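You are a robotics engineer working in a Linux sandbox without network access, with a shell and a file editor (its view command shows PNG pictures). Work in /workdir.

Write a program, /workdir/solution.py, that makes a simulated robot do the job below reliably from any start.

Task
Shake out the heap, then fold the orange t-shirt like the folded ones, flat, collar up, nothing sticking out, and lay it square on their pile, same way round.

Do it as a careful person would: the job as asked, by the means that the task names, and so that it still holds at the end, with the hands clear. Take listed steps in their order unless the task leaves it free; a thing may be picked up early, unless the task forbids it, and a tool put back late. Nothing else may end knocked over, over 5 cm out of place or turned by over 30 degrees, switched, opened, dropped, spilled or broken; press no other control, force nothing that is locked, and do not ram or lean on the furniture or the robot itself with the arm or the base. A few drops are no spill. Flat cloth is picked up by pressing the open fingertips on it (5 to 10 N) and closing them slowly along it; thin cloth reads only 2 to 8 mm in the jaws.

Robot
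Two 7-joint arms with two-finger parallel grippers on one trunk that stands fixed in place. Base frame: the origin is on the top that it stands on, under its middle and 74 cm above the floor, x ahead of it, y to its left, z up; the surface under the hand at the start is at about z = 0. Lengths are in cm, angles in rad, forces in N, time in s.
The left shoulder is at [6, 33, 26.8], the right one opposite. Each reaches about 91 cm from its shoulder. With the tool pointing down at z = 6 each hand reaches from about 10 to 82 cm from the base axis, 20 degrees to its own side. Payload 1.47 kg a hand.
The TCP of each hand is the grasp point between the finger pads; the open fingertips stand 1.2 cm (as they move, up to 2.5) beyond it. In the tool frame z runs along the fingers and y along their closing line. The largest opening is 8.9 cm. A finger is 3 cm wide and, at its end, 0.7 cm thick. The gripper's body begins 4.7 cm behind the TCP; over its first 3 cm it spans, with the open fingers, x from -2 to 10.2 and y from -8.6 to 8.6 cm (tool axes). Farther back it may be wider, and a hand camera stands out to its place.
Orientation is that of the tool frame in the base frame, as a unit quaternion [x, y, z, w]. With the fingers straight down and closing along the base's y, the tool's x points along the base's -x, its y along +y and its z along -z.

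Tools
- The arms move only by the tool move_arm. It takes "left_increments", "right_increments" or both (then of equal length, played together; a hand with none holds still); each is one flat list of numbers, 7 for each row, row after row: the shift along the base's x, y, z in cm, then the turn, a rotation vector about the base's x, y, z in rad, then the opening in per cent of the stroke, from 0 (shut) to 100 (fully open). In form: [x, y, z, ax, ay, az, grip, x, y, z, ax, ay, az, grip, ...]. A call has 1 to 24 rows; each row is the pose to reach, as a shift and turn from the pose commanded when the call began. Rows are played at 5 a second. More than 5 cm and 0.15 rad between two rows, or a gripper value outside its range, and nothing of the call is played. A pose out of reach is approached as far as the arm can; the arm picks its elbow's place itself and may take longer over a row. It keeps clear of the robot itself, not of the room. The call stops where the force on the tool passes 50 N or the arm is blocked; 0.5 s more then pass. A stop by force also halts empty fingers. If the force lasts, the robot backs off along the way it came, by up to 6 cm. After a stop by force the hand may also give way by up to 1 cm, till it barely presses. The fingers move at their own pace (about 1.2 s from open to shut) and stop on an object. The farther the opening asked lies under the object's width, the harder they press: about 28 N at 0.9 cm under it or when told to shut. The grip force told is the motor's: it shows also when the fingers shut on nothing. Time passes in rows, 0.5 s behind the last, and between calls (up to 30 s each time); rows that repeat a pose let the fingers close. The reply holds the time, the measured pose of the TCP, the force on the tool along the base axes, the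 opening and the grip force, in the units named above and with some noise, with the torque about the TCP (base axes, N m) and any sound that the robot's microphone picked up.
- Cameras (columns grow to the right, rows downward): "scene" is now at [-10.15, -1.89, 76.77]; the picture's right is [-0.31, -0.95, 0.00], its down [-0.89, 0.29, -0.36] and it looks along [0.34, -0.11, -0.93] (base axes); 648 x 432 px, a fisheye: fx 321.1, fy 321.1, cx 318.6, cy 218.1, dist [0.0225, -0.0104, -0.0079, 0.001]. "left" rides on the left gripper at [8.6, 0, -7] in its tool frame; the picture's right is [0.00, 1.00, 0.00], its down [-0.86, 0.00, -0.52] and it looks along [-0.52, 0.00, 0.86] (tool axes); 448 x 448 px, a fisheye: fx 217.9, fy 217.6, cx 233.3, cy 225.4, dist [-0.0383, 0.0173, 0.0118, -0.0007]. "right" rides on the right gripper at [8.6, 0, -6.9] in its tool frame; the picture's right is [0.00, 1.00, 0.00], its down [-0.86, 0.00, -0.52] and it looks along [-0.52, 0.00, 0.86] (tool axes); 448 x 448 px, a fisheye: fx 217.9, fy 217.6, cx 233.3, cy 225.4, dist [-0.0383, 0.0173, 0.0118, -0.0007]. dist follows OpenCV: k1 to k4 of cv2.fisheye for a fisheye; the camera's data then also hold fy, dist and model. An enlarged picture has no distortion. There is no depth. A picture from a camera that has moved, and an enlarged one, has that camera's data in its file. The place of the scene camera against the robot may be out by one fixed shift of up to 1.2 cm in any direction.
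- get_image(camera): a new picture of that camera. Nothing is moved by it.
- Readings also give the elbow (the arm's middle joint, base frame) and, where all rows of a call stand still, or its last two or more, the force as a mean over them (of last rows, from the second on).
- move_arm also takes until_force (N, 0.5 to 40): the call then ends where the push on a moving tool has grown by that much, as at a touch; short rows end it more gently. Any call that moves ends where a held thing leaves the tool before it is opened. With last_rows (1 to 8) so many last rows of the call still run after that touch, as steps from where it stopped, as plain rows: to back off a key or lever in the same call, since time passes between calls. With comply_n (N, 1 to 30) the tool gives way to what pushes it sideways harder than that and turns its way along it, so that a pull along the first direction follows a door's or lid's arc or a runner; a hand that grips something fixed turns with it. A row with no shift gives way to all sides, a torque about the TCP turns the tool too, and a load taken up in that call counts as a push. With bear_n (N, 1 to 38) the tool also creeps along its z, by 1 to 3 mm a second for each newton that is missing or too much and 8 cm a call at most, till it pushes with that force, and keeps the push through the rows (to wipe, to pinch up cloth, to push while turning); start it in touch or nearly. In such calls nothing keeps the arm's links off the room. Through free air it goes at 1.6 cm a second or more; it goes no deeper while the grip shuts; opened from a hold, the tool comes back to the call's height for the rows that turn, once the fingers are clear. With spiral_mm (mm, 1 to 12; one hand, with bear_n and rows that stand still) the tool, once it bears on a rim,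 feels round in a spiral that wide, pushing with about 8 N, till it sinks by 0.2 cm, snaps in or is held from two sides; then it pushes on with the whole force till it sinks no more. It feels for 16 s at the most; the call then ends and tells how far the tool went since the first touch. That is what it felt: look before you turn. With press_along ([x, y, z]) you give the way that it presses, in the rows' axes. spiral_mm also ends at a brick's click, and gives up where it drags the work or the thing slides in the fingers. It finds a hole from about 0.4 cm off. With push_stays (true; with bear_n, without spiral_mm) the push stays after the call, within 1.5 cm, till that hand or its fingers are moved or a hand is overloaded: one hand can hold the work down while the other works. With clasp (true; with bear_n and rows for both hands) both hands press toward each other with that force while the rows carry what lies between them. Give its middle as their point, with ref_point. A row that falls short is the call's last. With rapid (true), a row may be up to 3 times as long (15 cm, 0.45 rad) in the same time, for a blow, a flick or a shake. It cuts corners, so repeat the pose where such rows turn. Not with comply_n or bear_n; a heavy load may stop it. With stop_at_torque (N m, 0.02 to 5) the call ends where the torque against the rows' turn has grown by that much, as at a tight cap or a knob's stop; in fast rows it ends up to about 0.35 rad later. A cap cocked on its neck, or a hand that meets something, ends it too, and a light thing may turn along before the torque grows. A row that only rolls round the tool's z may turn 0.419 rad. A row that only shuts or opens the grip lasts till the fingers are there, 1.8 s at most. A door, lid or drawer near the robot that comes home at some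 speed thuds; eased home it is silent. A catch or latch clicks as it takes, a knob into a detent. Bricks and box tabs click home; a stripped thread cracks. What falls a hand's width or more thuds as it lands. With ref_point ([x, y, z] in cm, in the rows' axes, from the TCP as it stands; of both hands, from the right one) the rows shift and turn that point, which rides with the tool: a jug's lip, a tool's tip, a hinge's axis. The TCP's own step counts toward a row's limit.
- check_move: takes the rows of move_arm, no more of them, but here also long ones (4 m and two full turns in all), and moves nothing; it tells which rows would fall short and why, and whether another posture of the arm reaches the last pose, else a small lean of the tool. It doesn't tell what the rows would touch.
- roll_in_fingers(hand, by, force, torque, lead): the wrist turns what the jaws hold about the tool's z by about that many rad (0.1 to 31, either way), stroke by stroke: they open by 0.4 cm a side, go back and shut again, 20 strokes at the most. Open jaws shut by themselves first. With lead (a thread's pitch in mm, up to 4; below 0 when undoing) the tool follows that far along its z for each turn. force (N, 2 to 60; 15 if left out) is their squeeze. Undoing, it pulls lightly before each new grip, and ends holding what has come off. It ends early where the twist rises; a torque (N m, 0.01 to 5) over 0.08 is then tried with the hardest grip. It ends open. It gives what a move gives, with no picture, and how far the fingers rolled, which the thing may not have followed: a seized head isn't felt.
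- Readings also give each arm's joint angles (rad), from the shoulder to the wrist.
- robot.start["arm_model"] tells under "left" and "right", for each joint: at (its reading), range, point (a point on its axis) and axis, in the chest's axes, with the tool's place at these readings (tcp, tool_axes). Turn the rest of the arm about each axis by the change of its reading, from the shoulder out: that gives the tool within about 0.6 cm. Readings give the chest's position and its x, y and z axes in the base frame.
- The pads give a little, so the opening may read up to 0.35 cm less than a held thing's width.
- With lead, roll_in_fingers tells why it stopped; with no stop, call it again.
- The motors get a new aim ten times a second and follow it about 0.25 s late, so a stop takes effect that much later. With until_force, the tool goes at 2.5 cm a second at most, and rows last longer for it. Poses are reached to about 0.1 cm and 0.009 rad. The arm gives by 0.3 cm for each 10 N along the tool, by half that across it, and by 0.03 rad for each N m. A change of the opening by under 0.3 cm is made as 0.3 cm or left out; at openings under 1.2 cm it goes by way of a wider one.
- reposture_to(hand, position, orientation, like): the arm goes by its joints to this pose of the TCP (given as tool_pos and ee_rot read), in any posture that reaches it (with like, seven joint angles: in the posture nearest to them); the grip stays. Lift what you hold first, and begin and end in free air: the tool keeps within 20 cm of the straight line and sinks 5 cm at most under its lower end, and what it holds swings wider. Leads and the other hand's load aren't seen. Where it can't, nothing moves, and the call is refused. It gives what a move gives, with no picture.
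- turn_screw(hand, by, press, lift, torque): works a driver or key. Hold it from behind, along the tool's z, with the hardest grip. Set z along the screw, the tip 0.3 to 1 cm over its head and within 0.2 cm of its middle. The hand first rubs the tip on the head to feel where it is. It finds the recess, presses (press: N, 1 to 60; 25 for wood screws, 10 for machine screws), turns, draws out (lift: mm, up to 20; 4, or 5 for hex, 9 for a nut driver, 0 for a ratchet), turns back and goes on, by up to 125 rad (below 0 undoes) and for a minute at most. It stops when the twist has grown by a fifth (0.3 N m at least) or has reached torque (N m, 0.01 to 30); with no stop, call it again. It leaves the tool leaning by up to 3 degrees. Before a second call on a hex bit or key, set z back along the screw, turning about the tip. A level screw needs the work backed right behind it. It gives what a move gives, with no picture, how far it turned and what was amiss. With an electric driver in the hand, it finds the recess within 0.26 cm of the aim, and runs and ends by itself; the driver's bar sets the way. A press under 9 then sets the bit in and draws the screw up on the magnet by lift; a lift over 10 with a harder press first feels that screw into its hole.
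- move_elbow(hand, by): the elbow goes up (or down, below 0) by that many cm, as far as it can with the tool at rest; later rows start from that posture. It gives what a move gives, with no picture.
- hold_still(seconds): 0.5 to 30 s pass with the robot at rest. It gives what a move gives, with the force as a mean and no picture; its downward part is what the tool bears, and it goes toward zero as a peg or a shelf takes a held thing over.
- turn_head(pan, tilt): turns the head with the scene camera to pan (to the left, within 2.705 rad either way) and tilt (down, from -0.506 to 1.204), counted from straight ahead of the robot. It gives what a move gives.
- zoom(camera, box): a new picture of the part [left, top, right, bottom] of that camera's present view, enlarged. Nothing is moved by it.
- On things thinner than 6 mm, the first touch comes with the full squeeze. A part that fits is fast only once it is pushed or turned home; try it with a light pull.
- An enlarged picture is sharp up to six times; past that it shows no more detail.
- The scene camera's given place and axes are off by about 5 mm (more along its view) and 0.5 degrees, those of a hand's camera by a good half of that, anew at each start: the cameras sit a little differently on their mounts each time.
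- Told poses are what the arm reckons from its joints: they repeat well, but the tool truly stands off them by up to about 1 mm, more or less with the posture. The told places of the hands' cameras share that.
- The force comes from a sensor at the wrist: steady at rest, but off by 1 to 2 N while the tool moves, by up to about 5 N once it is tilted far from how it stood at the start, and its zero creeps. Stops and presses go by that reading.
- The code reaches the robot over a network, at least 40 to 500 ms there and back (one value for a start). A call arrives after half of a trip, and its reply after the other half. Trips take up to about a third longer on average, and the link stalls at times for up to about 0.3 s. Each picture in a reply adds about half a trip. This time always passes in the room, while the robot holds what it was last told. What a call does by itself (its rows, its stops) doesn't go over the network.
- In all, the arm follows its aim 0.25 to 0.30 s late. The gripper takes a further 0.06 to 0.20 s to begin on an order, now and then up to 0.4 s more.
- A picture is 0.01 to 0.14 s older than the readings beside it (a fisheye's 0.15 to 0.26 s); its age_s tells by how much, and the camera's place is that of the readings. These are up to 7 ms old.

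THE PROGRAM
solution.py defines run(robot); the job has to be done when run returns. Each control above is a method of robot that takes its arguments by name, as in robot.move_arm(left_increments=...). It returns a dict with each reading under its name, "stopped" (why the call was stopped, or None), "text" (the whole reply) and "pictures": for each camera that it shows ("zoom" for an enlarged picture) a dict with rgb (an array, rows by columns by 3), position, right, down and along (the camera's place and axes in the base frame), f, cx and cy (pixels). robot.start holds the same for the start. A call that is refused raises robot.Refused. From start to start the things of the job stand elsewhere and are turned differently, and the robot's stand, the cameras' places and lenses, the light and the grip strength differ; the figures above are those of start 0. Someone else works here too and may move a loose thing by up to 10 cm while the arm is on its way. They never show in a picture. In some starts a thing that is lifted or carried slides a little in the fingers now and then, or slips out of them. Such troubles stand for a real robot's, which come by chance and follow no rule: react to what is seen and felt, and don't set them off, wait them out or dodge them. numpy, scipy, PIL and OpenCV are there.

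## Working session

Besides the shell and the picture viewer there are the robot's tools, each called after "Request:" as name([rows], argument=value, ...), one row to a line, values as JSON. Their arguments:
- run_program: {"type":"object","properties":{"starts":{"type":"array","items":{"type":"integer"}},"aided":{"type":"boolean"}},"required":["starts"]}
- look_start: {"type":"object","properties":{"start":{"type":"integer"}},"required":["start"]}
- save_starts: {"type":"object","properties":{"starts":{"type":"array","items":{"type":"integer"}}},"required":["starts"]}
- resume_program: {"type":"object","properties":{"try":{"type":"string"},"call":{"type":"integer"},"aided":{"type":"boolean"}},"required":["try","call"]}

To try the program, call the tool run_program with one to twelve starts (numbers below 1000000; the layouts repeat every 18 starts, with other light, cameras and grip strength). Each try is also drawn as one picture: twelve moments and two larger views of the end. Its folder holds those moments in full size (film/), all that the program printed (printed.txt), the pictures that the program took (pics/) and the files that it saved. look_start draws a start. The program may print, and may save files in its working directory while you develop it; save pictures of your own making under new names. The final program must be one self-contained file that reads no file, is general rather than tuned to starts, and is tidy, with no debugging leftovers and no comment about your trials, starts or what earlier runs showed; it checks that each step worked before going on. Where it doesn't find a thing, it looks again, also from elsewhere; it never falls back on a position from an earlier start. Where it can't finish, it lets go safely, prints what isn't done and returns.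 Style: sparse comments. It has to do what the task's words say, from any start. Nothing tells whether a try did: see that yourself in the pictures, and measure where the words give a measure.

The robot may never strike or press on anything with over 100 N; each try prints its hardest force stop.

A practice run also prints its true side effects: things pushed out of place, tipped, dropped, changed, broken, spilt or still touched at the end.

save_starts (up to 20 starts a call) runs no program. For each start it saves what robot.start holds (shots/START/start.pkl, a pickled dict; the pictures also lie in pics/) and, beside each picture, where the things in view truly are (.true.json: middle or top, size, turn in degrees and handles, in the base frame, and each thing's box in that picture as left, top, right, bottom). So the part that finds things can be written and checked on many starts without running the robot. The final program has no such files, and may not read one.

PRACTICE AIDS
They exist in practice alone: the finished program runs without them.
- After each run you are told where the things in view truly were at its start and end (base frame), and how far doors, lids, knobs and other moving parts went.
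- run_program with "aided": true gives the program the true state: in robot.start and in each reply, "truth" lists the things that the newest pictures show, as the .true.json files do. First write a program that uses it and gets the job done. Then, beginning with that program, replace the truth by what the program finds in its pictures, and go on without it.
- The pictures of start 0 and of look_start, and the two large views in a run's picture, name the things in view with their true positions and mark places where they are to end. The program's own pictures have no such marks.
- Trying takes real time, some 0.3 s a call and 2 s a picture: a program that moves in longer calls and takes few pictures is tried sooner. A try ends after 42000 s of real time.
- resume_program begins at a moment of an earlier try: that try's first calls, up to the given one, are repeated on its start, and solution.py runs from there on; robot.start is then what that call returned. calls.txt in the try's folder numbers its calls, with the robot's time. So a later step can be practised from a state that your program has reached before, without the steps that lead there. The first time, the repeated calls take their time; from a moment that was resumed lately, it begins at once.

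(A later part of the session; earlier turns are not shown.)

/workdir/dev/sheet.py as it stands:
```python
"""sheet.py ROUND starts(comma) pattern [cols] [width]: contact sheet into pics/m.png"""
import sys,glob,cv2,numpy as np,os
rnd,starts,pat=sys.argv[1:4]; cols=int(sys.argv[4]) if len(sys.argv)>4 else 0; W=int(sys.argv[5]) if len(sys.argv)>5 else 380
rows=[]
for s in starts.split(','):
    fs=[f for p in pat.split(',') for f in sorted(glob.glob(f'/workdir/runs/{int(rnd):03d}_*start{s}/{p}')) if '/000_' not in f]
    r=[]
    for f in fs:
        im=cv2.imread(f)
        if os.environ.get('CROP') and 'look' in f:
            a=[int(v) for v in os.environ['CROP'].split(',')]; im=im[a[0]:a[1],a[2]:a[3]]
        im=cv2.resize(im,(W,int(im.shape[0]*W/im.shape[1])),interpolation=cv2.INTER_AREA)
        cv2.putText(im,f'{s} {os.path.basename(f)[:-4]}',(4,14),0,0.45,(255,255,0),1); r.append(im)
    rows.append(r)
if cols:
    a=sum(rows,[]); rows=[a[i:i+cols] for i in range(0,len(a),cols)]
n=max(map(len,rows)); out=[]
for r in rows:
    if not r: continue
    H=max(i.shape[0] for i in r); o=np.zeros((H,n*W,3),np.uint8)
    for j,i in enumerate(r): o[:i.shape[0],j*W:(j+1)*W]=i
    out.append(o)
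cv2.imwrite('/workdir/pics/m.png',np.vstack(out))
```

Request:
run_program(starts=[253,256,258,262,271,274,276,280,289,292,294,298], aided=true)

```text
start 253: the program ran to its end; ended at 259 s after 140 calls; force stops 0; side effects: none; picture: runs/018_start253/film.png
truly, at the start (base frame, cm): orange t-shirt middle [35.2, -22.9, 3.5], its own corners (two of the hem, then the upper outer ends) [[43.3, -23.4, 0.2], [35.4, -25.4, 0.2], [33.5, -13.2, 0.1], [41.2, -30.3, 0.4]], the middle of its top edge [27.3, -17.4, 0.1], 17% lying open; folded orange t-shirt middle [42.8, 39.5, 3.1], turned 87.0 degrees; folded orange t-shirt middle [42.0, 40.6, 1.0], turned 84.0 degrees
truly, at the end (base frame, cm): orange t-shirt middle [43.0, 39.9, 5.5], its own corners (two of the hem, then the upper outer ends) [[31.5, 35.5, 5.1], [33.1, 44.1, 4.7], [38.1, 42.5, 4.8], [44.6, 35.3, 5.5]], the middle of its top edge [31.2, 39.3, 4.9], 27% lying open; folded orange t-shirt middle [42.8, 39.5, 3.1], turned 87.0 degrees; folded orange t-shirt middle [42.0, 40.6, 1.0], turned 84.0 degrees

start 256: the program ran to its end; ended at 436 s after 177 calls; force stops 0; side effects: none; picture: runs/018_start256/film.png
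truly, at the start (base frame, cm): orange t-shirt middle [30.2, -17.9, 3.5], its own corners (two of the hem, then the upper outer ends) [[38.3, -18.4, 0.2], [30.4, -20.3, 0.2], [28.5, -8.2, 0.1], [36.2, -25.3, 0.4]], the middle of its top edge [22.3, -12.4, 0.1], 17% lying open; folded orange t-shirt middle [37.2, 43.6, 3.1], turned 89.0 degrees; folded orange t-shirt middle [36.3, 44.5, 1.0], turned 86.0 degrees
truly, at the end (base frame, cm): orange t-shirt middle [39.9, -1.7, 1.3], its own corners (two of the hem, then the upper outer ends) [[30.0, 13.7, 0.6], [29.3, 7.8, 1.6], [44.4, -13.1, 1.9], [33.1, -2.8, 1.3]], the middle of its top edge [51.8, -20.3, 0.5], 50% lying open; folded orange t-shirt middle [37.2, 43.6, 3.1], turned 89.0 degrees; folded orange t-shirt middle [36.3, 44.5, 1.0], turned 86.0 degrees

start 258: the program ran to its end; ended at 395 s after 203 calls; force stops 0; side effects: none; picture: runs/018_start258/film.png
truly, at the start (base frame, cm): orange t-shirt middle [40.2, -32.9, 3.5], its own corners (two of the hem, then the upper outer ends) [[48.3, -33.4, 0.2], [40.4, -35.4, 0.2], [38.5, -23.2, 0.1], [46.2, -40.3, 0.4]], the middle of its top edge [32.3, -27.4, 0.1], 17% lying open; folded orange t-shirt middle [46.7, 29.0, 3.1], turned 93.0 degrees; folded orange t-shirt middle [45.6, 29.6, 1.0], turned 90.0 degrees
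truly, at the end (base frame, cm): orange t-shirt middle [47.0, 29.2, 5.5], its own corners (two of the hem, then the upper outer ends) [[35.9, 25.1, 4.3], [36.3, 32.0, 5.4], [45.6, 27.4, 5.3], [47.1, 24.2, 5.5]], the middle of its top edge [39.3, 31.6, 6.4], 26% lying open; folded orange t-shirt middle [46.7, 29.0, 3.1], turned 93.0 degrees; folded orange t-shirt middle [45.6, 29.6, 1.0], turned 90.0 degrees

start 262: the program ran to its end; ended at 232 s after 105 calls; force stops 0; side effects: none; picture: runs/018_start262/film.png
truly, at the start (base frame, cm): orange t-shirt middle [36.8, -26.2, 3.5], its own corners (two of the hem, then the upper outer ends) [[28.7, -25.6, 0.2], [36.6, -23.7, 0.2], [38.4, -35.8, 0.1], [30.8, -18.8, 0.4]], the middle of its top edge [44.7, -31.6, 0.1], 16% lying open; folded orange t-shirt middle [39.2, 34.9, 3.1], turned 87.0 degrees; folded orange t-shirt middle [38.3, 36.0, 1.0], turned 85.0 degrees
truly, at the end (base frame, cm): orange t-shirt middle [39.5, 35.6, 5.6], its own corners (two of the hem, then the upper outer ends) [[26.6, 31.9, 5.3], [28.6, 42.1, 5.6], [37.0, 35.2, 4.6], [45.4, 29.7, 5.9]], the middle of its top edge [28.3, 34.2, 5.7], 26% lying open; folded orange t-shirt middle [39.2, 34.9, 3.1], turned 87.0 degrees; folded orange t-shirt middle [38.3, 36.0, 1.0], turned 85.0 degrees

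start 271: the program ran to its end; ended at 267 s after 126 calls; force stops 0; side effects: none; picture: runs/018_start271/film.png
truly, at the start (base frame, cm): orange t-shirt middle [35.2, -22.9, 3.5], its own corners (two of the hem, then the upper outer ends) [[43.3, -23.4, 0.2], [35.4, -25.4, 0.2], [33.5, -13.2, 0.1], [41.2, -30.3, 0.4]], the middle of its top edge [27.3, -17.4, 0.1], 17% lying open; folded orange t-shirt middle [42.8, 39.5, 3.1], turned 87.0 degrees; folded orange t-shirt middle [42.0, 40.6, 1.0], turned 84.0 degrees
truly, at the end (base frame, cm): orange t-shirt middle [43.1, 41.1, 5.5], its own corners (two of the hem, then the upper outer ends) [[32.3, 35.0, 5.6], [32.7, 45.0, 5.2], [40.9, 43.8, 4.6], [42.0, 39.4, 5.5]], the middle of its top edge [33.0, 44.8, 4.6], 27% lying open; folded orange t-shirt middle [42.8, 39.5, 3.1], turned 87.0 degrees; folded orange t-shirt middle [42.0, 40.6, 1.0], turned 84.0 degrees

start 274: the program ran to its end; ended at 328 s after 153 calls; force stops 0; side effects: none; picture: runs/018_start274/film.png
truly, at the start (base frame, cm): orange t-shirt middle [30.2, -17.9, 3.5], its own corners (two of the hem, then the upper outer ends) [[38.3, -18.4, 0.2], [30.4, -20.3, 0.2], [28.5, -8.2, 0.1], [36.2, -25.3, 0.4]], the middle of its top edge [22.3, -12.4, 0.1], 17% lying open; folded orange t-shirt middle [37.2, 43.6, 3.1], turned 89.0 degrees; folded orange t-shirt middle [36.3, 44.5, 1.0], turned 86.0 degrees
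truly, at the end (base frame, cm): orange t-shirt middle [37.5, 44.5, 5.5], its own corners (two of the hem, then the upper outer ends) [[27.9, 39.7, 4.3], [27.4, 48.8, 5.5], [39.2, 47.1, 4.7], [35.8, 43.0, 5.8]], the middle of its top edge [25.7, 47.2, 4.7], 27% lying open; folded orange t-shirt middle [37.2, 43.6, 3.1], turned 89.0 degrees; folded orange t-shirt middle [36.3, 44.5, 1.0], turned 86.0 degrees

start 276: the program ran to its end; ended at 434 s after 213 calls; force stops 0; side effects: none; picture: runs/018_start276/film.png
truly, at the start (base frame, cm): orange t-shirt middle [40.2, -32.8, 3.5], its own corners (two of the hem, then the upper outer ends) [[48.3, -33.4, 0.2], [40.4, -35.3, 0.2], [38.5, -23.2, 0.1], [46.2, -40.3, 0.4]], the middle of its top edge [32.3, -27.4, 0.1], 17% lying open; folded orange t-shirt middle [46.7, 29.1, 3.1], turned 93.0 degrees; folded orange t-shirt middle [45.6, 29.7, 1.0], turned 90.0 degrees
truly, at the end (base frame, cm): orange t-shirt middle [46.8, 29.3, 5.6], its own corners (two of the hem, then the upper outer ends) [[36.7, 24.6, 5.9], [36.5, 33.9, 4.9], [44.7, 31.8, 5.1], [48.7, 26.8, 5.1]], the middle of its top edge [34.0, 30.3, 4.6], 26% lying open; folded orange t-shirt middle [46.7, 29.1, 3.1], turned 93.0 degrees; folded orange t-shirt middle [45.6, 29.7, 1.0], turned 90.0 degrees

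start 280: the program ran to its end; ended at 266 s after 123 calls; force stops 0; side effects: none; picture: runs/018_start280/film.png
truly, at the start (base frame, cm): orange t-shirt middle [36.8, -26.2, 3.5], its own corners (two of the hem, then the upper outer ends) [[28.7, -25.6, 0.2], [36.6, -23.7, 0.2], [38.4, -35.8, 0.1], [30.8, -18.8, 0.4]], the middle of its top edge [44.7, -31.6, 0.1], 16% lying open; folded orange t-shirt middle [39.2, 34.9, 3.1], turned 87.0 degrees; folded orange t-shirt middle [38.3, 36.0, 1.0], turned 85.0 degrees
truly, at the end (base frame, cm): orange t-shirt middle [39.9, 35.5, 5.5], its own corners (two of the hem, then the upper outer ends) [[29.1, 34.2, 4.8], [29.8, 42.8, 5.6], [45.4, 45.2, 5.0], [37.2, 32.8, 5.5]], the middle of its top edge [28.4, 36.8, 4.6], 27% lying open; folded orange t-shirt middle [39.2, 34.9, 3.1], turned 87.0 degrees; folded orange t-shirt middle [38.3, 36.0, 1.0], turned 85.0 degrees

start 289: the program ran to its end; ended at 326 s after 147 calls; force stops 0; side effects: none; picture: runs/018_start289/film.png
truly, at the start (base frame, cm): orange t-shirt middle [35.2, -22.9, 3.5], its own corners (two of the hem, then the upper outer ends) [[43.3, -23.4, 0.2], [35.4, -25.4, 0.2], [33.5, -13.2, 0.1], [41.2, -30.3, 0.4]], the middle of its top edge [27.3, -17.4, 0.1], 17% lying open; folded orange t-shirt middle [42.8, 39.5, 3.1], turned 87.0 degrees; folded orange t-shirt middle [42.0, 40.6, 1.0], turned 84.0 degrees
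truly, at the end (base frame, cm): orange t-shirt middle [44.0, 40.3, 5.4], its own corners (two of the hem, then the upper outer ends) [[35.9, 35.6, 4.9], [35.4, 44.0, 4.8], [42.3, 48.2, 5.0], [42.1, 36.8, 5.2]], the middle of its top edge [32.9, 43.7, 4.3], 27% lying open; folded orange t-shirt middle [42.8, 39.5, 3.1], turned 87.0 degrees; folded orange t-shirt middle [42.0, 40.6, 1.0], turned 84.0 degrees

start 292: the program ran to its end; ended at 453 s after 192 calls; force stops 0; side effects: none; picture: runs/018_start292/film.png
truly, at the start (base frame, cm): orange t-shirt middle [30.2, -17.9, 3.5], its own corners (two of the hem, then the upper outer ends) [[38.3, -18.4, 0.2], [30.4, -20.3, 0.2], [28.5, -8.2, 0.1], [36.2, -25.3, 0.4]], the middle of its top edge [22.3, -12.4, 0.1], 17% lying open; folded orange t-shirt middle [37.2, 43.6, 3.1], turned 89.0 degrees; folded orange t-shirt middle [36.3, 44.5, 1.0], turned 86.0 degrees
truly, at the end (base frame, cm): orange t-shirt middle [34.1, -2.8, 0.7], its own corners (two of the hem, then the upper outer ends) [[49.7, 13.7, 0.8], [49.9, -16.9, 0.6], [23.9, -26.7, 1.2], [20.0, 16.4, 1.8]], the middle of its top edge [17.4, -3.8, 0.2], 73% lying open; folded orange t-shirt middle [37.2, 43.6, 3.1], turned 89.0 degrees; folded orange t-shirt middle [36.3, 44.5, 1.0], turned 86.0 degrees

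start 294: the program ran to its end; ended at 467 s after 258 calls; force stops 0; side effects: none; picture: runs/018_start294/film.png
truly, at the start (base frame, cm): orange t-shirt middle [40.2, -32.9, 3.5], its own corners (two of the hem, then the upper outer ends) [[48.3, -33.4, 0.2], [40.4, -35.4, 0.2], [38.5, -23.2, 0.1], [46.2, -40.3, 0.4]], the middle of its top edge [32.3, -27.4, 0.1], 17% lying open; folded orange t-shirt middle [46.7, 29.0, 3.1], turned 93.0 degrees; folded orange t-shirt middle [45.6, 29.6, 1.0], turned 90.0 degrees
truly, at the end (base frame, cm): orange t-shirt middle [51.7, -9.9, 1.4], its own corners (two of the hem, then the upper outer ends) [[44.5, -24.5, 0.2], [39.4, -27.0, 0.2], [61.1, -22.9, 0.7], [49.9, -2.6, 2.5]], the middle of its top edge [59.5, 3.7, 0.4], 41% lying open; folded orange t-shirt middle [46.7, 29.0, 3.1], turned 93.0 degrees; folded orange t-shirt middle [45.6, 29.6, 1.0], turned 90.0 degrees

start 298: the program ran to its end; ended at 284 s after 151 calls; force stops 0; side effects: none; picture: runs/018_start298/film.png
truly, at the start (base frame, cm): orange t-shirt middle [36.8, -26.2, 3.5], its own corners (two of the hem, then the upper outer ends) [[28.7, -25.6, 0.2], [36.6, -23.7, 0.2], [38.4, -35.8, 0.1], [30.8, -18.8, 0.4]], the middle of its top edge [44.7, -31.6, 0.1], 16% lying open; folded orange t-shirt middle [39.2, 34.9, 3.1], turned 87.0 degrees; folded orange t-shirt middle [38.3, 36.0, 1.0], turned 85.0 degrees
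truly, at the end (base frame, cm): orange t-shirt middle [39.4, 35.8, 5.5], its own corners (two of the hem, then the upper outer ends) [[29.5, 31.9, 5.0], [29.8, 44.2, 4.7], [37.3, 43.8, 5.1], [38.0, 36.5, 5.3]], the middle of its top edge [29.9, 38.6, 4.3], 26% lying open; folded orange t-shirt middle [39.2, 34.9, 3.1], turned 87.0 degrees; folded orange t-shirt middle [38.3, 36.0, 1.0], turned 85.0 degrees
```

```bash
cd /workdir; for s in 253 256 258 262 271 274 276 280 289 292 294 298; do echo "== $s"; grep -E "^(look|RETRY|DONE|TIME|Trace|on pile|packet|span|hanging)" runs/018_start$s/log.txt | cut -c1-100 | sed -e "s/{'top_z.*//" | tr '\n' ';' | cut -c1-1500; echo; done; cat dev/t8.py dev/fin2.py
```

```text
== 253
look 1 304 ;hanging 56.4 pale 0.0;look 2 454 ;RETRY the shirt is not where it was seen;look 3 455 ;hanging 30.2 pale 0.13;span 40.0 None;look 4 719 ;hanging 30.0 pale 0.007;span 47.6 None;look 5 1090 ;hanging 46.8 pale 0.0;span 30.4 hem;look 6 1611 ;hanging 40.0 pale 0.114;span 31.4 shoulders;look 7 1725 ;look 8 1400 ;look 9 1024 ;look 10 505 ;packet [46.5 -1.6] -3.14 [21.6 23.4] bulge 1.0 dent 0.6 spot [-0.2  3.7] D 15.4;look 11 502 ;packet [43.7 -7.4] -0.29 [21.  24.5] bulge 0.7 dent 0.5 spot [-0.5  5.6] D 17.8;on pile [-0.2 -0.3] 0.04 beyond [0.5 0.4];packet [42.9 39.8] -0.06 [21.2 22.7] bulge 0.6 dent 0.5 spot [-0.3  4.8] D 16.2;DONE 11 7812;

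== 256
look 1 309 ;hanging 52.3 pale 0.0;look 2 551 ;RETRY the cloth slipped out;look 3 395 ;hanging 50.8 pale 0.0;look 4 747 ;hanging 28.4 pale 0.082;span 47.4 None;look 5 746 ;hanging 44.6 pale 0.0;span 38.0 None;look 6 1486 ;hanging 28.4 pale 0.05;span 47.6 None;look 7 931 ;hanging 28.4 pale 0.047;span 47.2 None;look 8 751 ;hanging 28.4 pale 0.041;span 45.6 None;look 9 884 ;hanging 51.5 pale 0.087;span 28.9 hem;look 10 1094 ;hanging 42.3 pale 0.0;span 31.3 None;look 11 1068 ;hanging 48.7 pale 0.044;span 32.4 hem;look 12 1188 ;hanging 41.0 pale 0.0;span 30.9 None;look 13 962 ;TIME;

== 258
look 1 298 ;hanging 55.4 pale 0.0;look 2 486 ;hanging 33.9 pale 0.071;span 40.8 None;look 3 722 ;hanging 27.6 pale 0.011;span 47.6 None;look 4 1086 ;hanging 47.0 pale 0.0;span 30.8 hem;look 5 1602 ;hanging 38.6 pale 0.098;span 31.4 shoulders;look 6 1650 ;hanging 45.8 pale 0.0;span 31.8 hem;look 7 1544 ;hanging 36.9 pale 0.039;span 28.3 shoulders;look 8 1398 ;hanging 46.7 pale 0.001;span 32.1 hem;look 9 1581 ;hanging 38.4 pale 0.108;span 29.9 shoulders;look 10 1504 ;hanging 47.0 pale 0.0;span 32.2 hem;look 11 1632 ;look 12 1419 ;look 13 1011 ;look 14 514 ;packet [50.   0.1] -3.09 [22.4 22.9] bulge 1.0 dent 0.6 spot [-0.1  4.4] D 15.9;look 15 523 ;packet [42.6 -6.1] -0.1 [21.5 25.1] bulge 0.9 dent 0.6 spot [0.1 6.1] D 18.7;on pile [-0.   0.4] -0.03 beyond [0.6 1. ];packet [47.3 29.2] -0.02 [21.7 21.4] bulge 0.8 dent 0.3 spot [0.  4.5] D 15.1;DONE 15 10678;

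== 262
look 1 343 ;hanging 42.6 pale 0.0;look 2 588 ;hanging 36.4 pale 0.0;span 43.8 None;look 3 1283 ;hanging 45.9 pale 0.106;span 32.4 hem;look 4 1760 ;look 5 1452 ;look 6 995 ;look 7 524 ;packet [22.3  0.5] -0.06 [22.2 23.9] bulge 0.8 dent 0.7 spot [1.  5.4] D 17.4;look 8 532 ;packet [42.5 -3.7] -0.21 [22.  25.4] bulge 0.7 dent 0.9 spot [0.3 6. ] D 18.7;on pile [-0.5 -0.3] 0.03 beyond [0.8 0.6];packet [38.8 35.9] -0.05 [21.4 22.3] bulge 0.7 dent 0.5 spot [0.9 5.5] D 16.6;DONE 8 6560;

== 271
look 1 301 ;hanging 54.5 pale 0.0;look 2 490 ;RETRY the shirt is not where it was seen;look 3 488 ;hanging 31.8 pale 0.0;span 44.4 None;look 4 1329 ;hanging 48.7 pale 0.0;span 30.5 hem;look 5 1540 ;hanging 40.8 pale 0.093;span 29.2 shoulders;look 6 1753 ;look 7 1447 ;look 8 1040 ;look 9 522 ;packet [46.8 -0.4] -3.1 [22.3 23.2] bulge 1.5 dent 0.7 spot [-1.3  3.1] D 14.7;look 10 520 ;packet [43.3 -6.8] -0.23 [22.3 24.1] bulge 0.4 dent 0.6 spot [-1.6  4.8] D 16.8;on pile [-1.5  0.1] 0.03 beyond [2.2 0.6];packet [43.4 41.5] -0.08 [22.2 21.9] bulge 1.4 dent 0.3 spot [-1.6  3.2] D 14.2;DONE 10 7411;

== 274
look 1 308 ;hanging 53.4 pale 0.0;look 2 539 ;hanging 38.8 pale 0.0;span 42.0 None;look 3 1001 ;hanging 28.1 pale 0.0;span 49.1 None;look 4 1046 ;hanging 52.2 pale 0.194;span 36.4 hem;look 5 1621 ;hanging 47.2 pale 0.097;span 29.3 hem;look 6 1535 ;hanging 49.3 pale 0.0;span 28.8 shoulders;look 7 1648 ;look 8 1349 ;look 9 1029 ;look 10 517 ;packet [24.4 -0.6] 0.08 [22.5 24. ] bulge 0.4 dent 0.5 spot [1.  4.7] D 16.7;RETRY the shirt is not where it was seen;look 11 519 ;packet [24.5 -0.6] 0.08 [22.5 24. ] bulge 0.4 dent 0.5 spot [1.  4.7] D 16.7;look 12 526 ;packet [41.1 -2.3] -0.19 [22.2 24.8] bulge 0.5 dent 0.4 spot [0.7 5.6] D 18.0;on pile [-0.7 -0.3] 0.03 beyond [1.3 0.4];packet [37.4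 44.6] -0.01 [21.6 23. ] bulge 1.1 dent 0.7 spot [1.1 4.3] D 15.8;DONE 12 8858;

== 276
look 1 307 ;hanging 53.9 pale 0.0;look 2 520 ;hanging 33.6 pale 0.099;span 40.1 None;look 3 725 ;hanging 28.6 pale 0.0;span 53.7 None;look 4 1250 ;hanging 43.5 pale 0.105;span 33.7 None;look 5 1570 ;hanging 45.1 pale 0.0;span 30.6 hem;look 6 1695 ;look 7 1466 ;look 8 1061 ;look 9 551 ;packet [50.7  0.4] -3.07 [23.5 23.2] bulge 2.4 dent 1.0 spot [-1.6  3.4] D 15.0;hanging 37.3 pale 0.0;look 10 581 ;hanging 26.3 pale 0.042;span 47.5 None;look 11 960 ;hanging 42.0 pale 0.18;span 39.6 hem;look 12 1704 ;hanging 48.3 pale 0.0;span 31.4 hem;look 13 1685 ;look 14 1400 ;look 15 989 ;look 16 491 ;packet [50.1 -0.4] -3.09 [21.2 23.2] bulge 2.0 dent 1.0 spot [-1.6  3.3] D 14.9;look 17 470 ;packet [44.8 -6.6] -0.07 [20.8 23.4] bulge 0.5 dent 0.4 spot [-1.8  4.6] D 16.3;on pile [-0.1 -0.8] 0.05 beyond [0.2 1. ];packet [46.4 29.2] 0.05 [20.8 23.3] bulge 1.1 dent 0.5 spot [-1.5  4.3] D 15.9;DONE 17 11472;

== 280
look 1 342 ;hanging 43.0 pale 0.0;look 2 589 ;hanging 48.8 pale 0.0;span 38.4 None;look 3 1390 ;hanging 31.8 pale 0.001;span 51.5 None;look 4 935 ;hanging 45.1 pale 0.092;span 32.5 hem;look 5 1684 ;look 6 1410 ;look 7 1012 ;look 8 498 ;packet [23.4  0.5] -0.11 [22.2 23.3] bulge 0.3 dent 0.4 spot [1.2 5. ] D 16.6;RETRY the shirt is not where it was seen;look 9 498 ;packet [23.3  0.5] -0.1 [22.1 23.4] bulge 0.3 dent 0.4 spot [1.2 5. ] D 16.7;look 10 520 ;packet [43.7 -2.6] -0.32 [21.8 24.4] bulge 0.3 dent 0.5 spot [1.2 5.4] D 17.6;on pile [-0.4 -0.2] -0.02 beyond [1.4 0.4];packet [39.3 35.7] -0.1 [22.5 22.6] bulge 0.8 dent 0.6 spot [1.3 4.9] D 16.2;DONE 10 7578;

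== 289
look 1 300 ;hanging 52.9 pale 0.0;look 2 503 ;hanging 35.1 pale 0.0;span 46.1 None;look 3 1346 ;hanging 43.2 pale 0.064;span 39.8 None;look 4 1567 ;hanging 28.5 pale 0.0;span 44.9 None;look 5 1323 ;hanging 52.5 pale 0.0;span 30.2 hem;look 6 1493 ;hanging 40.4 pale 0.102;span 31.2 shoulders;look 7 1751 ;look 8 1429 ;look 9 1015 ;look 10 506 ;packet [48.3  0.1] -3.12 [21.5 23.6] bulge 0.6 dent 0.8 spot [-1.5  2.1] D 13.9;look 11 520 ;packet [43.8 -6.7] -0.25 [21.4 25. ] bulge 0.8 dent 1.0 spot [-1.5  4.4] D 16.9;on pile [-0.6  0.7] -0.0 beyond [0.7 0.8];packet [44.1 40.3] -0.09 [20.8 22.8] bulge 0.7 dent 0.5 spot [-1.5  2.7] D 14.1;DONE 11 8799;

== 292
look 1 304 ;hanging 53.8 pale 0.0;look 2 520 ;hanging 27.6 pale 0.112;span 45.1 None;look 3 669 ;hanging 27.6 pale 0.0;span 39.5 None;look 4 990 ;hanging 30.4 pale 0.0;span 48.2 None;look 5 1207 ;hanging 45.3 pale 0.0;span 30.8 hem;look 6 1421 ;hanging 38.3 pale 0.08;span 28.4 shoulders;look 7 1380 ;hanging 37.8 pale 0.0;span 31.9 None;look 8 1282 ;hanging 32.2 pale 0.0;span 49.7 None;look 9 1213 ;hanging 39.2 pale 0.0;span 31.2 None;look 10 1406 ;hanging 33.5 pale 0.0;span 51.6 None;look 11 1297 ;hanging 39.2 pale 0.0;span 32.0 None;look 12 1337 ;hanging 31.6 pale 0.0;span 42.5 None;look 13 1189 ;hanging 38.3 pale 0.0;span 32.4 None;look 14 1370 ;TIME;

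== 294
look 1 323 ;hanging 51.4 pale 0.0;look 2 606 ;RETRY the shirt is not where it was seen;look 3 606 ;hanging 30.4 pale 0.015;span 43.7 None;look 4 846 ;RETRY the shirt is not where it was seen;look 5 846 ;hanging 28.9 pale 0.014;span 47.0 None;look 6 923 ;hanging 26.3 pale 0.0;span 45.3 None;look 7 1165 ;hanging 50.2 pale 0.0;span 30.3 hem;look 8 1318 ;RETRY the shirt is not where it was seen;look 9 1318 ;hanging 53.3 pale 0.043;span 31.1 hem;look 10 1413 ;hanging 40.5 pale 0.01;span 29.7 shoulders;look 11 1237 ;RETRY the shirt is not where it was seen;look 12 1237 ;hanging 33.7 pale 0.042;span 40.0 None;look 13 1196 ;hanging 34.8 pale 0.0;span 43.5 None;look 14 1104 ;RETRY the shirt is not where it was seen;look 15 1103 ;hanging 36.1 pale 0.0;span 45.3 None;look 16 1168 ;RETRY the shirt is not where it was seen;look 17 1168 ;hanging 33.5 pale 0.008;span 44.4 None;look 18 939 ;hanging 33.7 pale 0.0;span 38.6 None;look 19 1078 ;hanging 26.0 pale 0.001;span 48.8 None;look 20 885 ;RETRY the shirt is not where it was seen;look 21 885 ;hanging 28.4 pale 0.0;span 35.1 hem;look 22 798 ;TIME;

== 298
look 1 338 ;hanging 39.9 pale 0.0;look 2 610 ;hanging 44.9 pale 0.0;span 40.0 None;look 3 1518 ;hanging 41.5 pale 0.07;span 30.7 hem;look 4 1539 ;hanging 44.3 pale 0.08;span 30.1 hem;look 5 1640 ;hanging 50.5 pale 0.0;span 30.3 shoulders;look 6 1708 ;hanging 44.3 pale 0.096;span 30.4 hem;look 7 1745 ;look 8 1392 ;look 9 1025 ;look 10 503 ;packet [21.8  1.9] 0.19 [22.4 23.1] bulge 1.1 dent 0.5 spot [-0.6  4.2] D 15.8;RETRY the shirt is not where it was seen;look 11 511 ;packet [21.8  1.9] 0.19 [22.4 23.2] bulge 1.1 dent 0.5 spot [-0.5  4.2] D 15.8;look 12 510 ;packet [43.2  1.5] -0.31 [22.1 23.9] bulge 1.3 dent 0.6 spot [-0.4  4.9] D 16.9;on pile [-0.4  0.2] -0.04 beyond [1.  0.8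];packet [39.8 35.4] -0.14 [21.8 21.7] bulge 1.2 dent 0.4 spot [-0.5  3.1] D 14.0;DONE 12 8097;

"""t8.py ROUND starts: what the present code decides at each recorded look"""
from replay import *
import multiprocessing as mp
rnd=int(sys.argv[1])
def one(s):
    out,ims=[],[]
    for n,J,t in looks(rnd,s):
        act=[]
        im=S.top_view(J.pic,0.4)[...,::-1].copy(); px=lambda p:S.to_px(p).astype(int)
        def pairs(J,rim,corners,pairs):
            for p in rim.edge[rim.stitched][::3]: cv2.circle(im,px(p),2,(0,255,255),-1)
            for i in corners: cv2.line(im,px(rim.edge[i]),px(rim.edge[i]+S.unit(rim.out[i])*3),(255,0,0),2)
        S.dev_pairs=pairs
        def two(ends,hem):
            J.hold=hem
            act.append(f'two {hem}')
            for p,_ in ends: cv2.circle(im,px(p),8,(0,255,0) if hem else (255,255,255),3)
            J.held=[p for p,_ in ends]
        def one_(p,out,z=0): act.append('one'); cv2.circle(im,px(p),8,(255,0,255),3); J.held=[np.array([38,-42])]
        def side(f,s_):
            act.append(f'side {s_}'); J.frame,J.folded=f,(*J.folded,s_)
            for p in f.at(*S.SHIRT.T): cv2.circle(im,px(p),1,(0,255,0),-1)
        J.shake_two,J.shake_one,J.fold_side=two,one_,side
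        J.fold_half=lambda f:act.append('half'); J.tow=lambda k:act.append('tow'); J.carry=lambda *a:act.append('carry'); J.search=lambda laid:act.append('search'); J.laid=None
        J.look=lambda:None
        J.step(); del J.look
        if J.mask is not None: cv2.polylines(im,[px(S.outline(J.mask))],True,(255,255,0),1)
        out.append(f'{s}.{n} {act} | '+' | '.join(LINES)); LINES.clear()
        im=cv2.resize(im[20:400,160:660],(250,190),interpolation=cv2.INTER_AREA); cv2.putText(im,f'{s}.{n} {act}',(4,14),0,0.45,(255,255,0),1); ims.append(im)
    return out,ims
res=mp.Pool(6).map(one,[int(v) for v in sys.argv[2].split(',')])
for o,_ in res: print('\n'.join(l[:330] for l in o)) if len(sys.argv)>3 else 0
a=sum((i for _,i in res),[]); a+=[a[0]*0]*(-len(a)%8)
cv2.imwrite('/workdir/pics/m.png',np.vstack([np.hstack(a[i:i+8]) for i in range(0,len(a),8)]))
"""fin2.py ROUND starts [W]: each check of the stack (top view) with the pile's true box"""
import sys,json,glob,cv2,re,numpy as np,ast
sys.path.insert(0,'/workdir'); import solution as S
def load(f):
    p=json.load(open(f[:-4]+'.json')); p['rgb']=cv2.imread(f)[...,::-1].copy(); return p
cells=[]; W=int(sys.argv[3]) if len(sys.argv)>3 else 400
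for s in sys.argv[2].split(','):
    d=glob.glob(f'/workdir/runs/{int(sys.argv[1]):03d}_*start{s}')[0]
    th=json.load(open(f'/workdir/shots/{int(s)%18}/pics/000_scene.true.json'))['things']
    F=S.Frame(th[1]['centre'][:2],np.radians(th[1]['yaw']-90))
    files=[f for f in sorted(glob.glob(d+'/pics/*.png')) if '/000_' not in f]; k=0
    for l in open(d+'/log.txt'):
        if l[0]=='#' and re.search(r':(get_image|zoom) ',l): k+=1
        elif l.startswith('on pile'):
            p=load(files[k-1])
            a,b=np.meshgrid(np.linspace(-17,17,W),np.linspace(17,-17,W))
            uv=S.project(p,np.dstack([F.at(a,b),np.full(a.shape,5.4)])).astype(np.float32)
            im=cv2.remap(p['rgb'],uv[...,0],uv[...,1],cv2.INTER_CUBIC)[...,::-1].copy()
            px=lambda ab:np.int32((np.array(ab)*[1,-1]+17)*W/34)
            cv2.rectangle(im,px((-10.75,-12.2)),px((10.75,12.2)),(0,255,0),1)
            cv2.putText(im,s,(4,14),0,0.5,(255,255,0),1); cells.append(im)
        elif l.startswith('end ['):
            t=ast.literal_eval(l[4:])[0]; q=F.of(np.array(t['own_corners'])[:,:2])
            for i,v in enumerate(q): cv2.circle(im,px(v),4,(0,255,255) if i<2 else (255,0,255),-1)
            print(s,'centre',F.of(np.array(t['centre'][:2])).round(1),'corners',F.of(np.array(t['corners'])[:,:2]).round(1).tolist(),'neck',F.of(np.array(t['neck'][:2])).round(1),'top',t['top_z'],t['lies_open'])
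n=min(len(cells),2000//W); cells+=[cells[0]*0]*(-len(cells)%n)
cv2.imwrite('/workdir/pics/m.png',np.vstack([np.hstack(cells[i:i+n]) for i in range(0,len(cells),n)]))
```

```bash
cd /workdir; python3 dev/fin2.py 18 253,258,262,271,274,276,280,289,298 400; cp pics/m.png pics/m1.png; CROP=0,380,60,560 python3 dev/sheet.py 18 256,292 'look*.png' 7 280; cp pics/m.png pics/m2.png; CROP=0,380,60,560 python3 dev/sheet.py 18 294 'look*.png' 6 330
```

```text
253 centre [-0.4  0.2] corners [[10.4, 10.6], [-10.8, 11.0], [-10.2, -10.4], [9.0, -11.5]] neck [  0.8 -11.6] top 8.8 0.27
258 centre [-0.1  0.3] corners [[11.1, 9.4], [-10.0, 11.9], [-11.7, -8.5], [8.6, -11.2]] neck [-2.9 -7.3] top 8.7 0.26
262 centre [-0.7  0.3] corners [[9.5, 9.9], [-11.8, 9.1], [-10.3, -11.0], [9.2, -8.4]] neck [  1.3 -10.8] top 9.2 0.26
271 centre [-1.6  0.2] corners [[10.2, 10.2], [-12.3, 11.2], [-12.4, -10.8], [8.7, -9.2]] neck [ -4.8 -10.1] top 8.3 0.27
274 centre [-0.9  0.3] corners [[11.0, 9.9], [-11.9, 11.1], [-11.5, -10.1], [8.3, -10.4]] neck [ -3.4 -11.6] top 8.3 0.27
276 centre [-0.2  0.1] corners [[7.3, -10.9], [10.2, 10.4], [-9.7, 10.4], [-9.7, -11.2]] neck [ -1.9 -12.6] top 8.9 0.26
280 centre [-0.6  0.7] corners [[11.2, 10.1], [-11.3, 10.8], [-10.3, -9.6], [9.5, -9.9]] neck [ -1.3 -10.9] top 8.5 0.27
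289 centre [-0.9  1.2] corners [[10.3, 11.7], [-10.7, 12.4], [-11.3, -9.8], [7.7, -9.9]] neck [ -3.7 -10.1] top 7.7 0.27
298 centre [-0.9  0.2] corners [[11.1, 9.7], [-10.0, 11.7], [-12.8, -9.3], [8.6, -10.5]] neck [-3.2 -9.5] top 8.8 0.26
```

View /workdir/pics/m1.png

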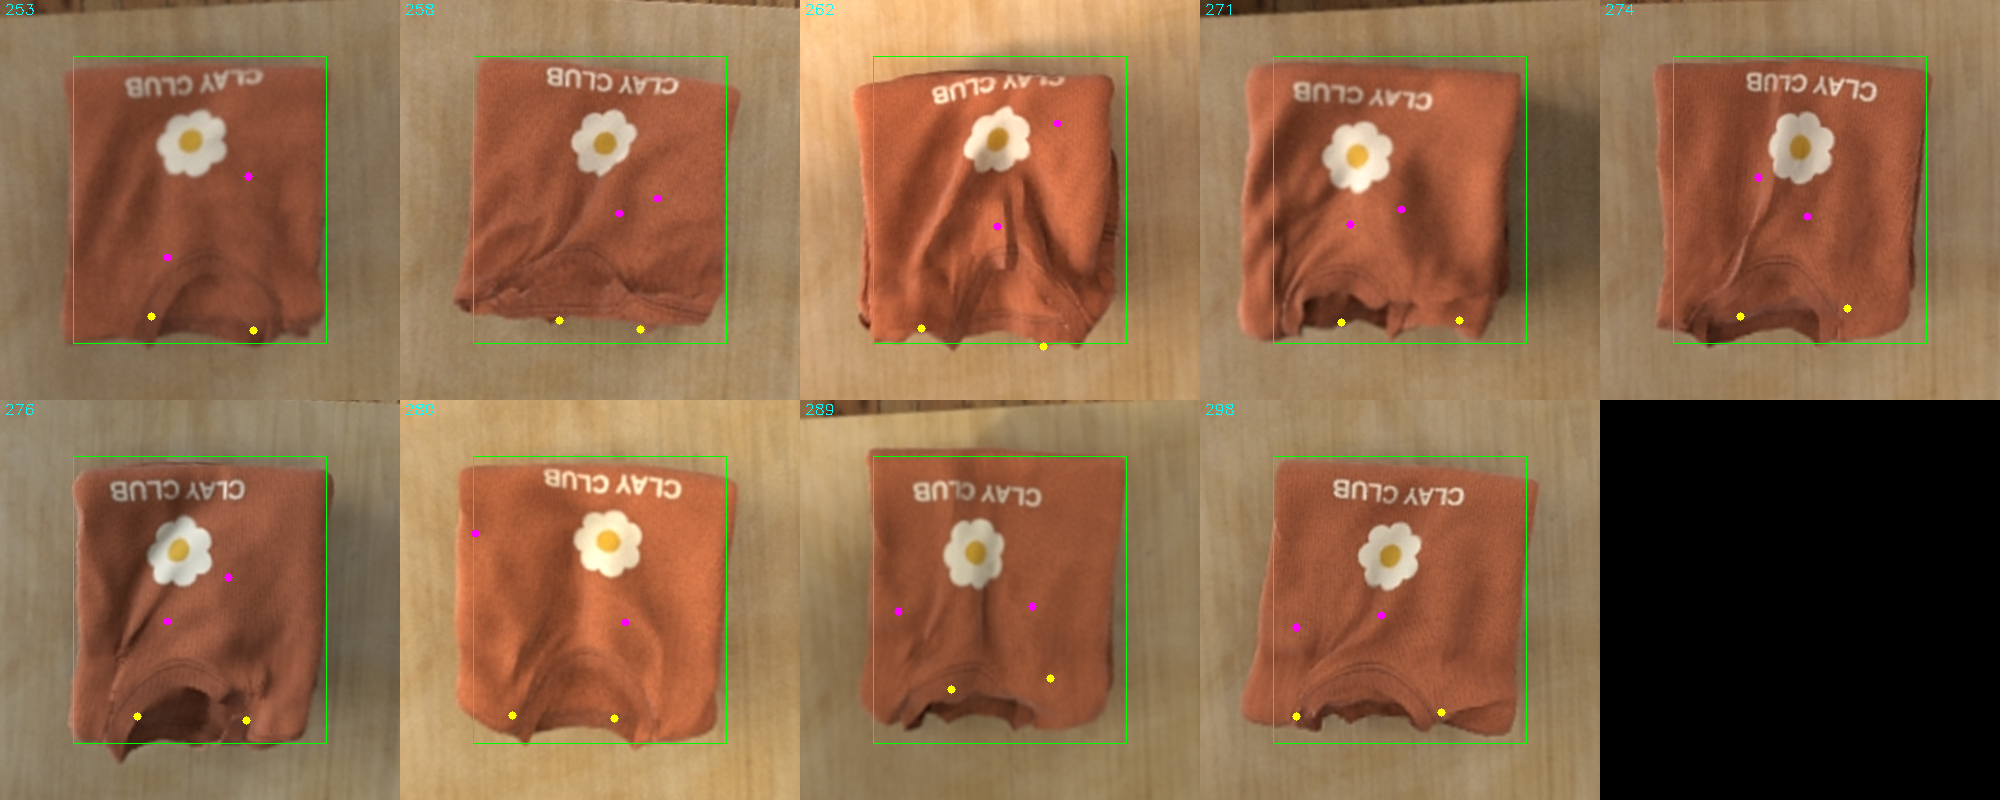

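View /workdir/pics/m2.png

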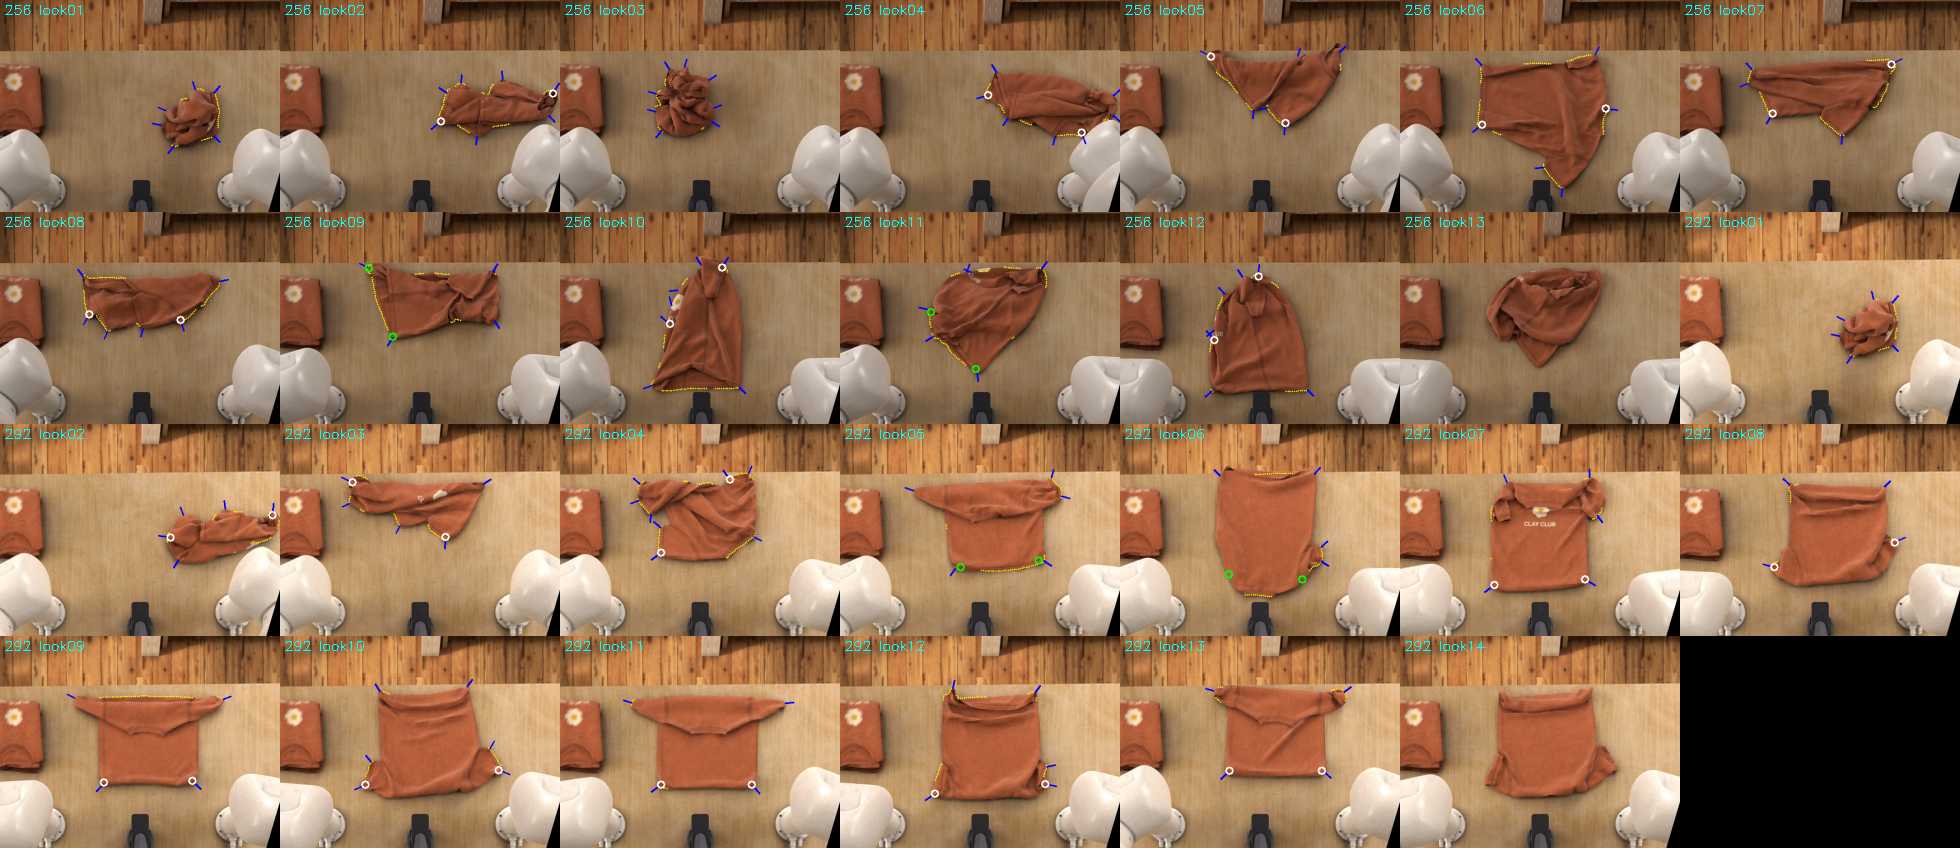

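View /workdir/pics/m.png

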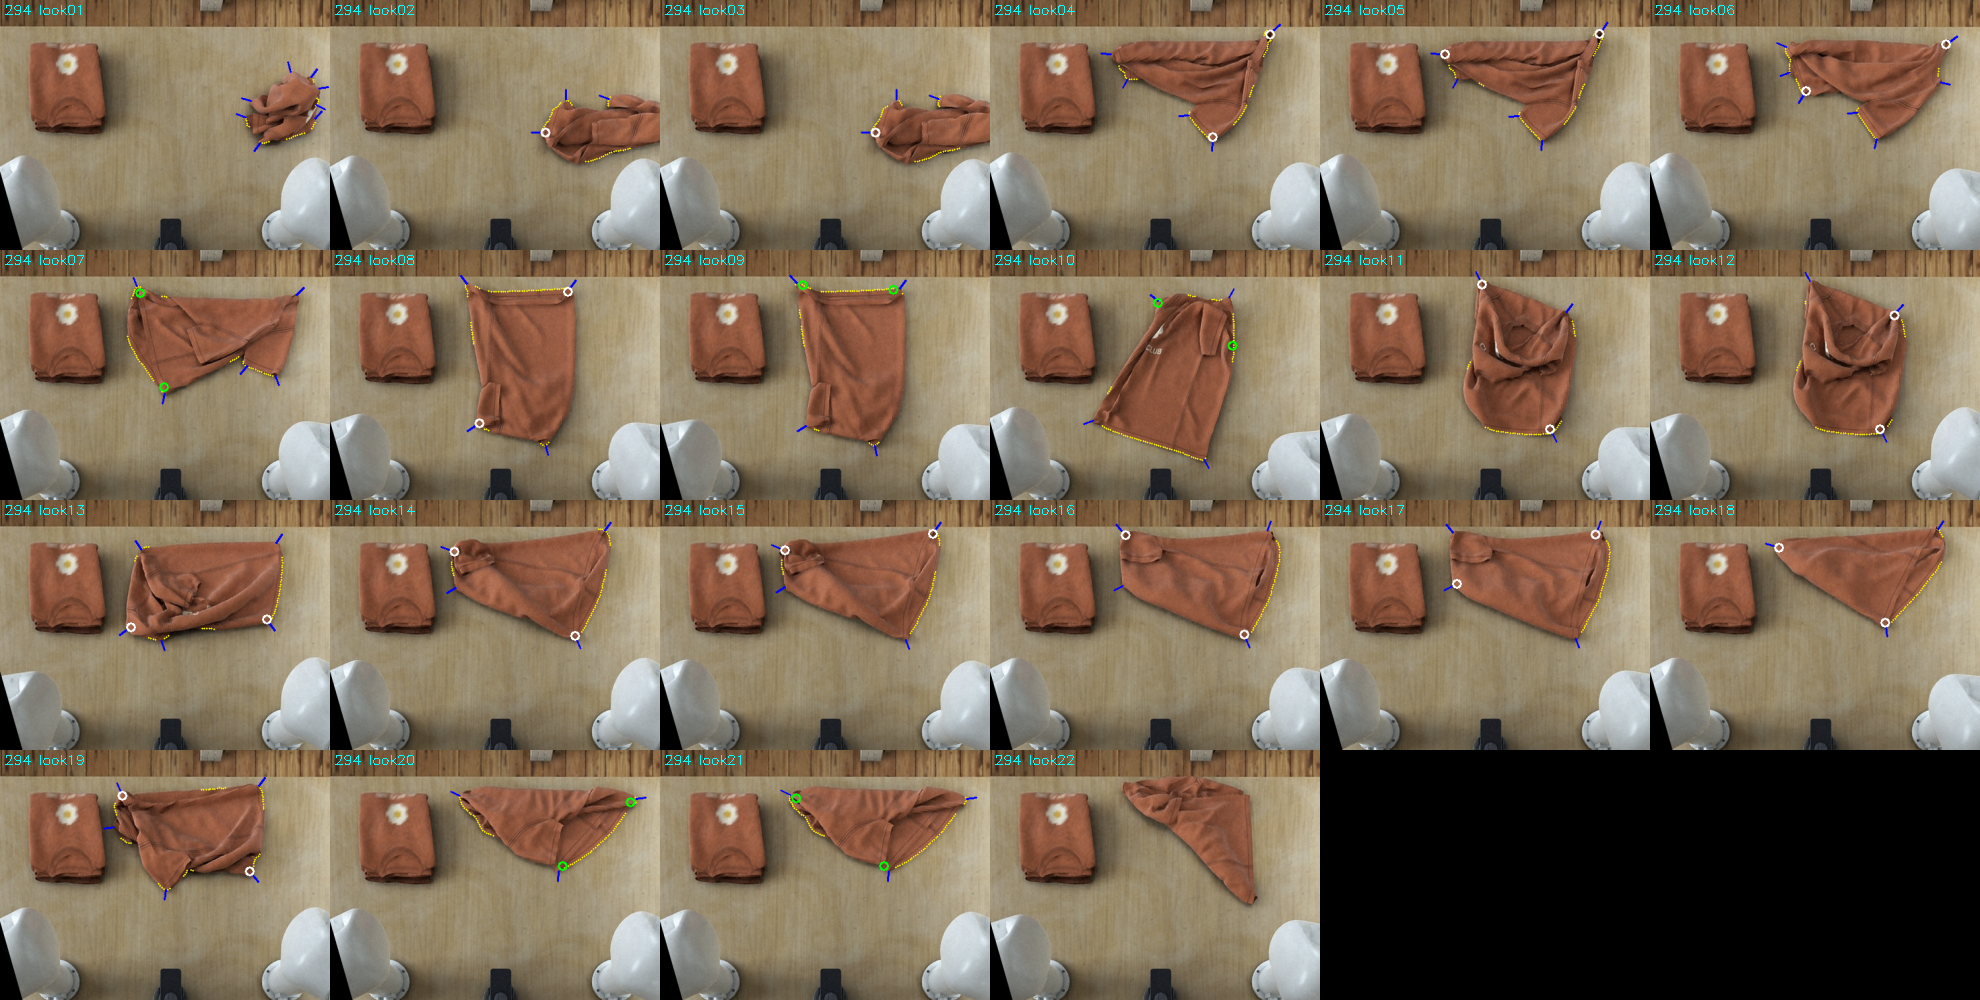

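```bash
cd /workdir; ls -ld --time-style=full-iso runs/018_start*/log.txt | awk '{print $7,$9}'; grep -h -B1 "RETRY the shirt" runs/018_*/log.txt | grep register | cut -c1-200; echo; grep -h ^register runs/018_*/log.txt | awk '{print}' | wc -l; cat dev/z.py; CROP=0,380,60,560 python3 dev/sheet.py 18 253,258,262,271,274 'look0*.png' 9 220; cp pics/m.png pics/m1.png;  CROP=0,380,60,560 python3 dev/sheet.py 18 276,280,289,298 'look*.png' 9 220; cp pics/m.png pics/m2.png; python3 dev/z.py 18 292.5,292.6,292.7,292.8,292.9,292.10,292.12,292.14 4
```

```text
04:03:30.859697183 runs/018_start253/log.txt
04:58:46.947548261 runs/018_start256/log.txt
04:51:16.235568502 runs/018_start258/log.txt
03:42:40.231753347 runs/018_start262/log.txt
03:55:44.435718129 runs/018_start271/log.txt
04:19:49.519653232 runs/018_start274/log.txt
05:03:22.911535868 runs/018_start276/log.txt
03:58:30.679710664 runs/018_start280/log.txt
04:18:52.171655808 runs/018_start289/log.txt
05:04:41.775532326 runs/018_start292/log.txt
04:55:35.867556842 runs/018_start294/log.txt
04:08:15.899684382 runs/018_start298/log.txt
register [-1.4  0. ] 0.65 {'left': (array([-2. , -0.2]), 0.81), 'right': (array([-1.4,  0.8]), 0.73)}
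register [0.2 0.2] 0.62 {'left': (array([0.2, 0.2]), 0.81), 'right': (array([-0.2,  0.2]), 0.53)}
register [0.8 0.6] 0.6 {'right': (array([0.8, 0.8]), 0.6)}
register [1. 0.] 0.64 {'right': (array([1., 0.]), 0.64)}
register [-0.4  2.4] 0.62 {'left': (array([0.2, 2.2]), 0.84), 'right': (array([-0.8,  3.8]), 0.59)}
register [1.  2.4] 0.59 {'left': (array([1. , 2.6]), 0.97), 'right': (array([-1.2,  2.8]), 0.72)}
register [-0.4  1.2] 0.65 {'left': (array([1.2, 1. ]), 0.95), 'right': (array([-0.6,  2.4]), 0.91)}
register [-1.   1.6] 0.64 {'left': (array([-1. ,  1.6]), 0.85), 'right': (array([0.6, 3.2]), 0.95)}
register [1.  2.6] 0.56 {'left': (array([-0.8,  1. ]), 0.71), 'right': (array([1. , 2.8]), 0.97)}
register [-1.2  1. ] 0.59 {'left': (array([-1.4,  1.2]), 0.89), 'right': (array([0.6, 3. ]), 0.97)}
register [0.8 2.6] 0.7 {'left': (array([1. , 2.4]), 0.9), 'right': (array([-0.6,  3.6]), 0.83)}
register [-0.6  0.2] 0.65 {'right': (array([-0.6,  0.2]), 0.65)}

152
import sys,cv2,numpy as np
sys.path.insert(0,'/workdir/dev')
items=[a.split('.') for a in sys.argv[2].split(',')]
rnd=int(sys.argv[1]); cols=int(sys.argv[3]); out=[]
for s,n in items:
    import glob
    f=glob.glob(f'/workdir/runs/{rnd:03d}_*start{s}/look{int(n):02d}.png')[0]
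    im=cv2.imread(f)[20:350,170:470]
    im=cv2.resize(im,None,fx=1.3,fy=1.3,interpolation=cv2.INTER_CUBIC); cv2.putText(im,f'{s}.{n}',(4,14),0,0.5,(255,255,0),1); out.append(im)
out+=[out[0]*0]*(-len(out)%cols)
cv2.imwrite('/workdir/pics/m.png',np.vstack([np.hstack(out[i:i+cols]) for i in range(0,len(out),cols)]))
```

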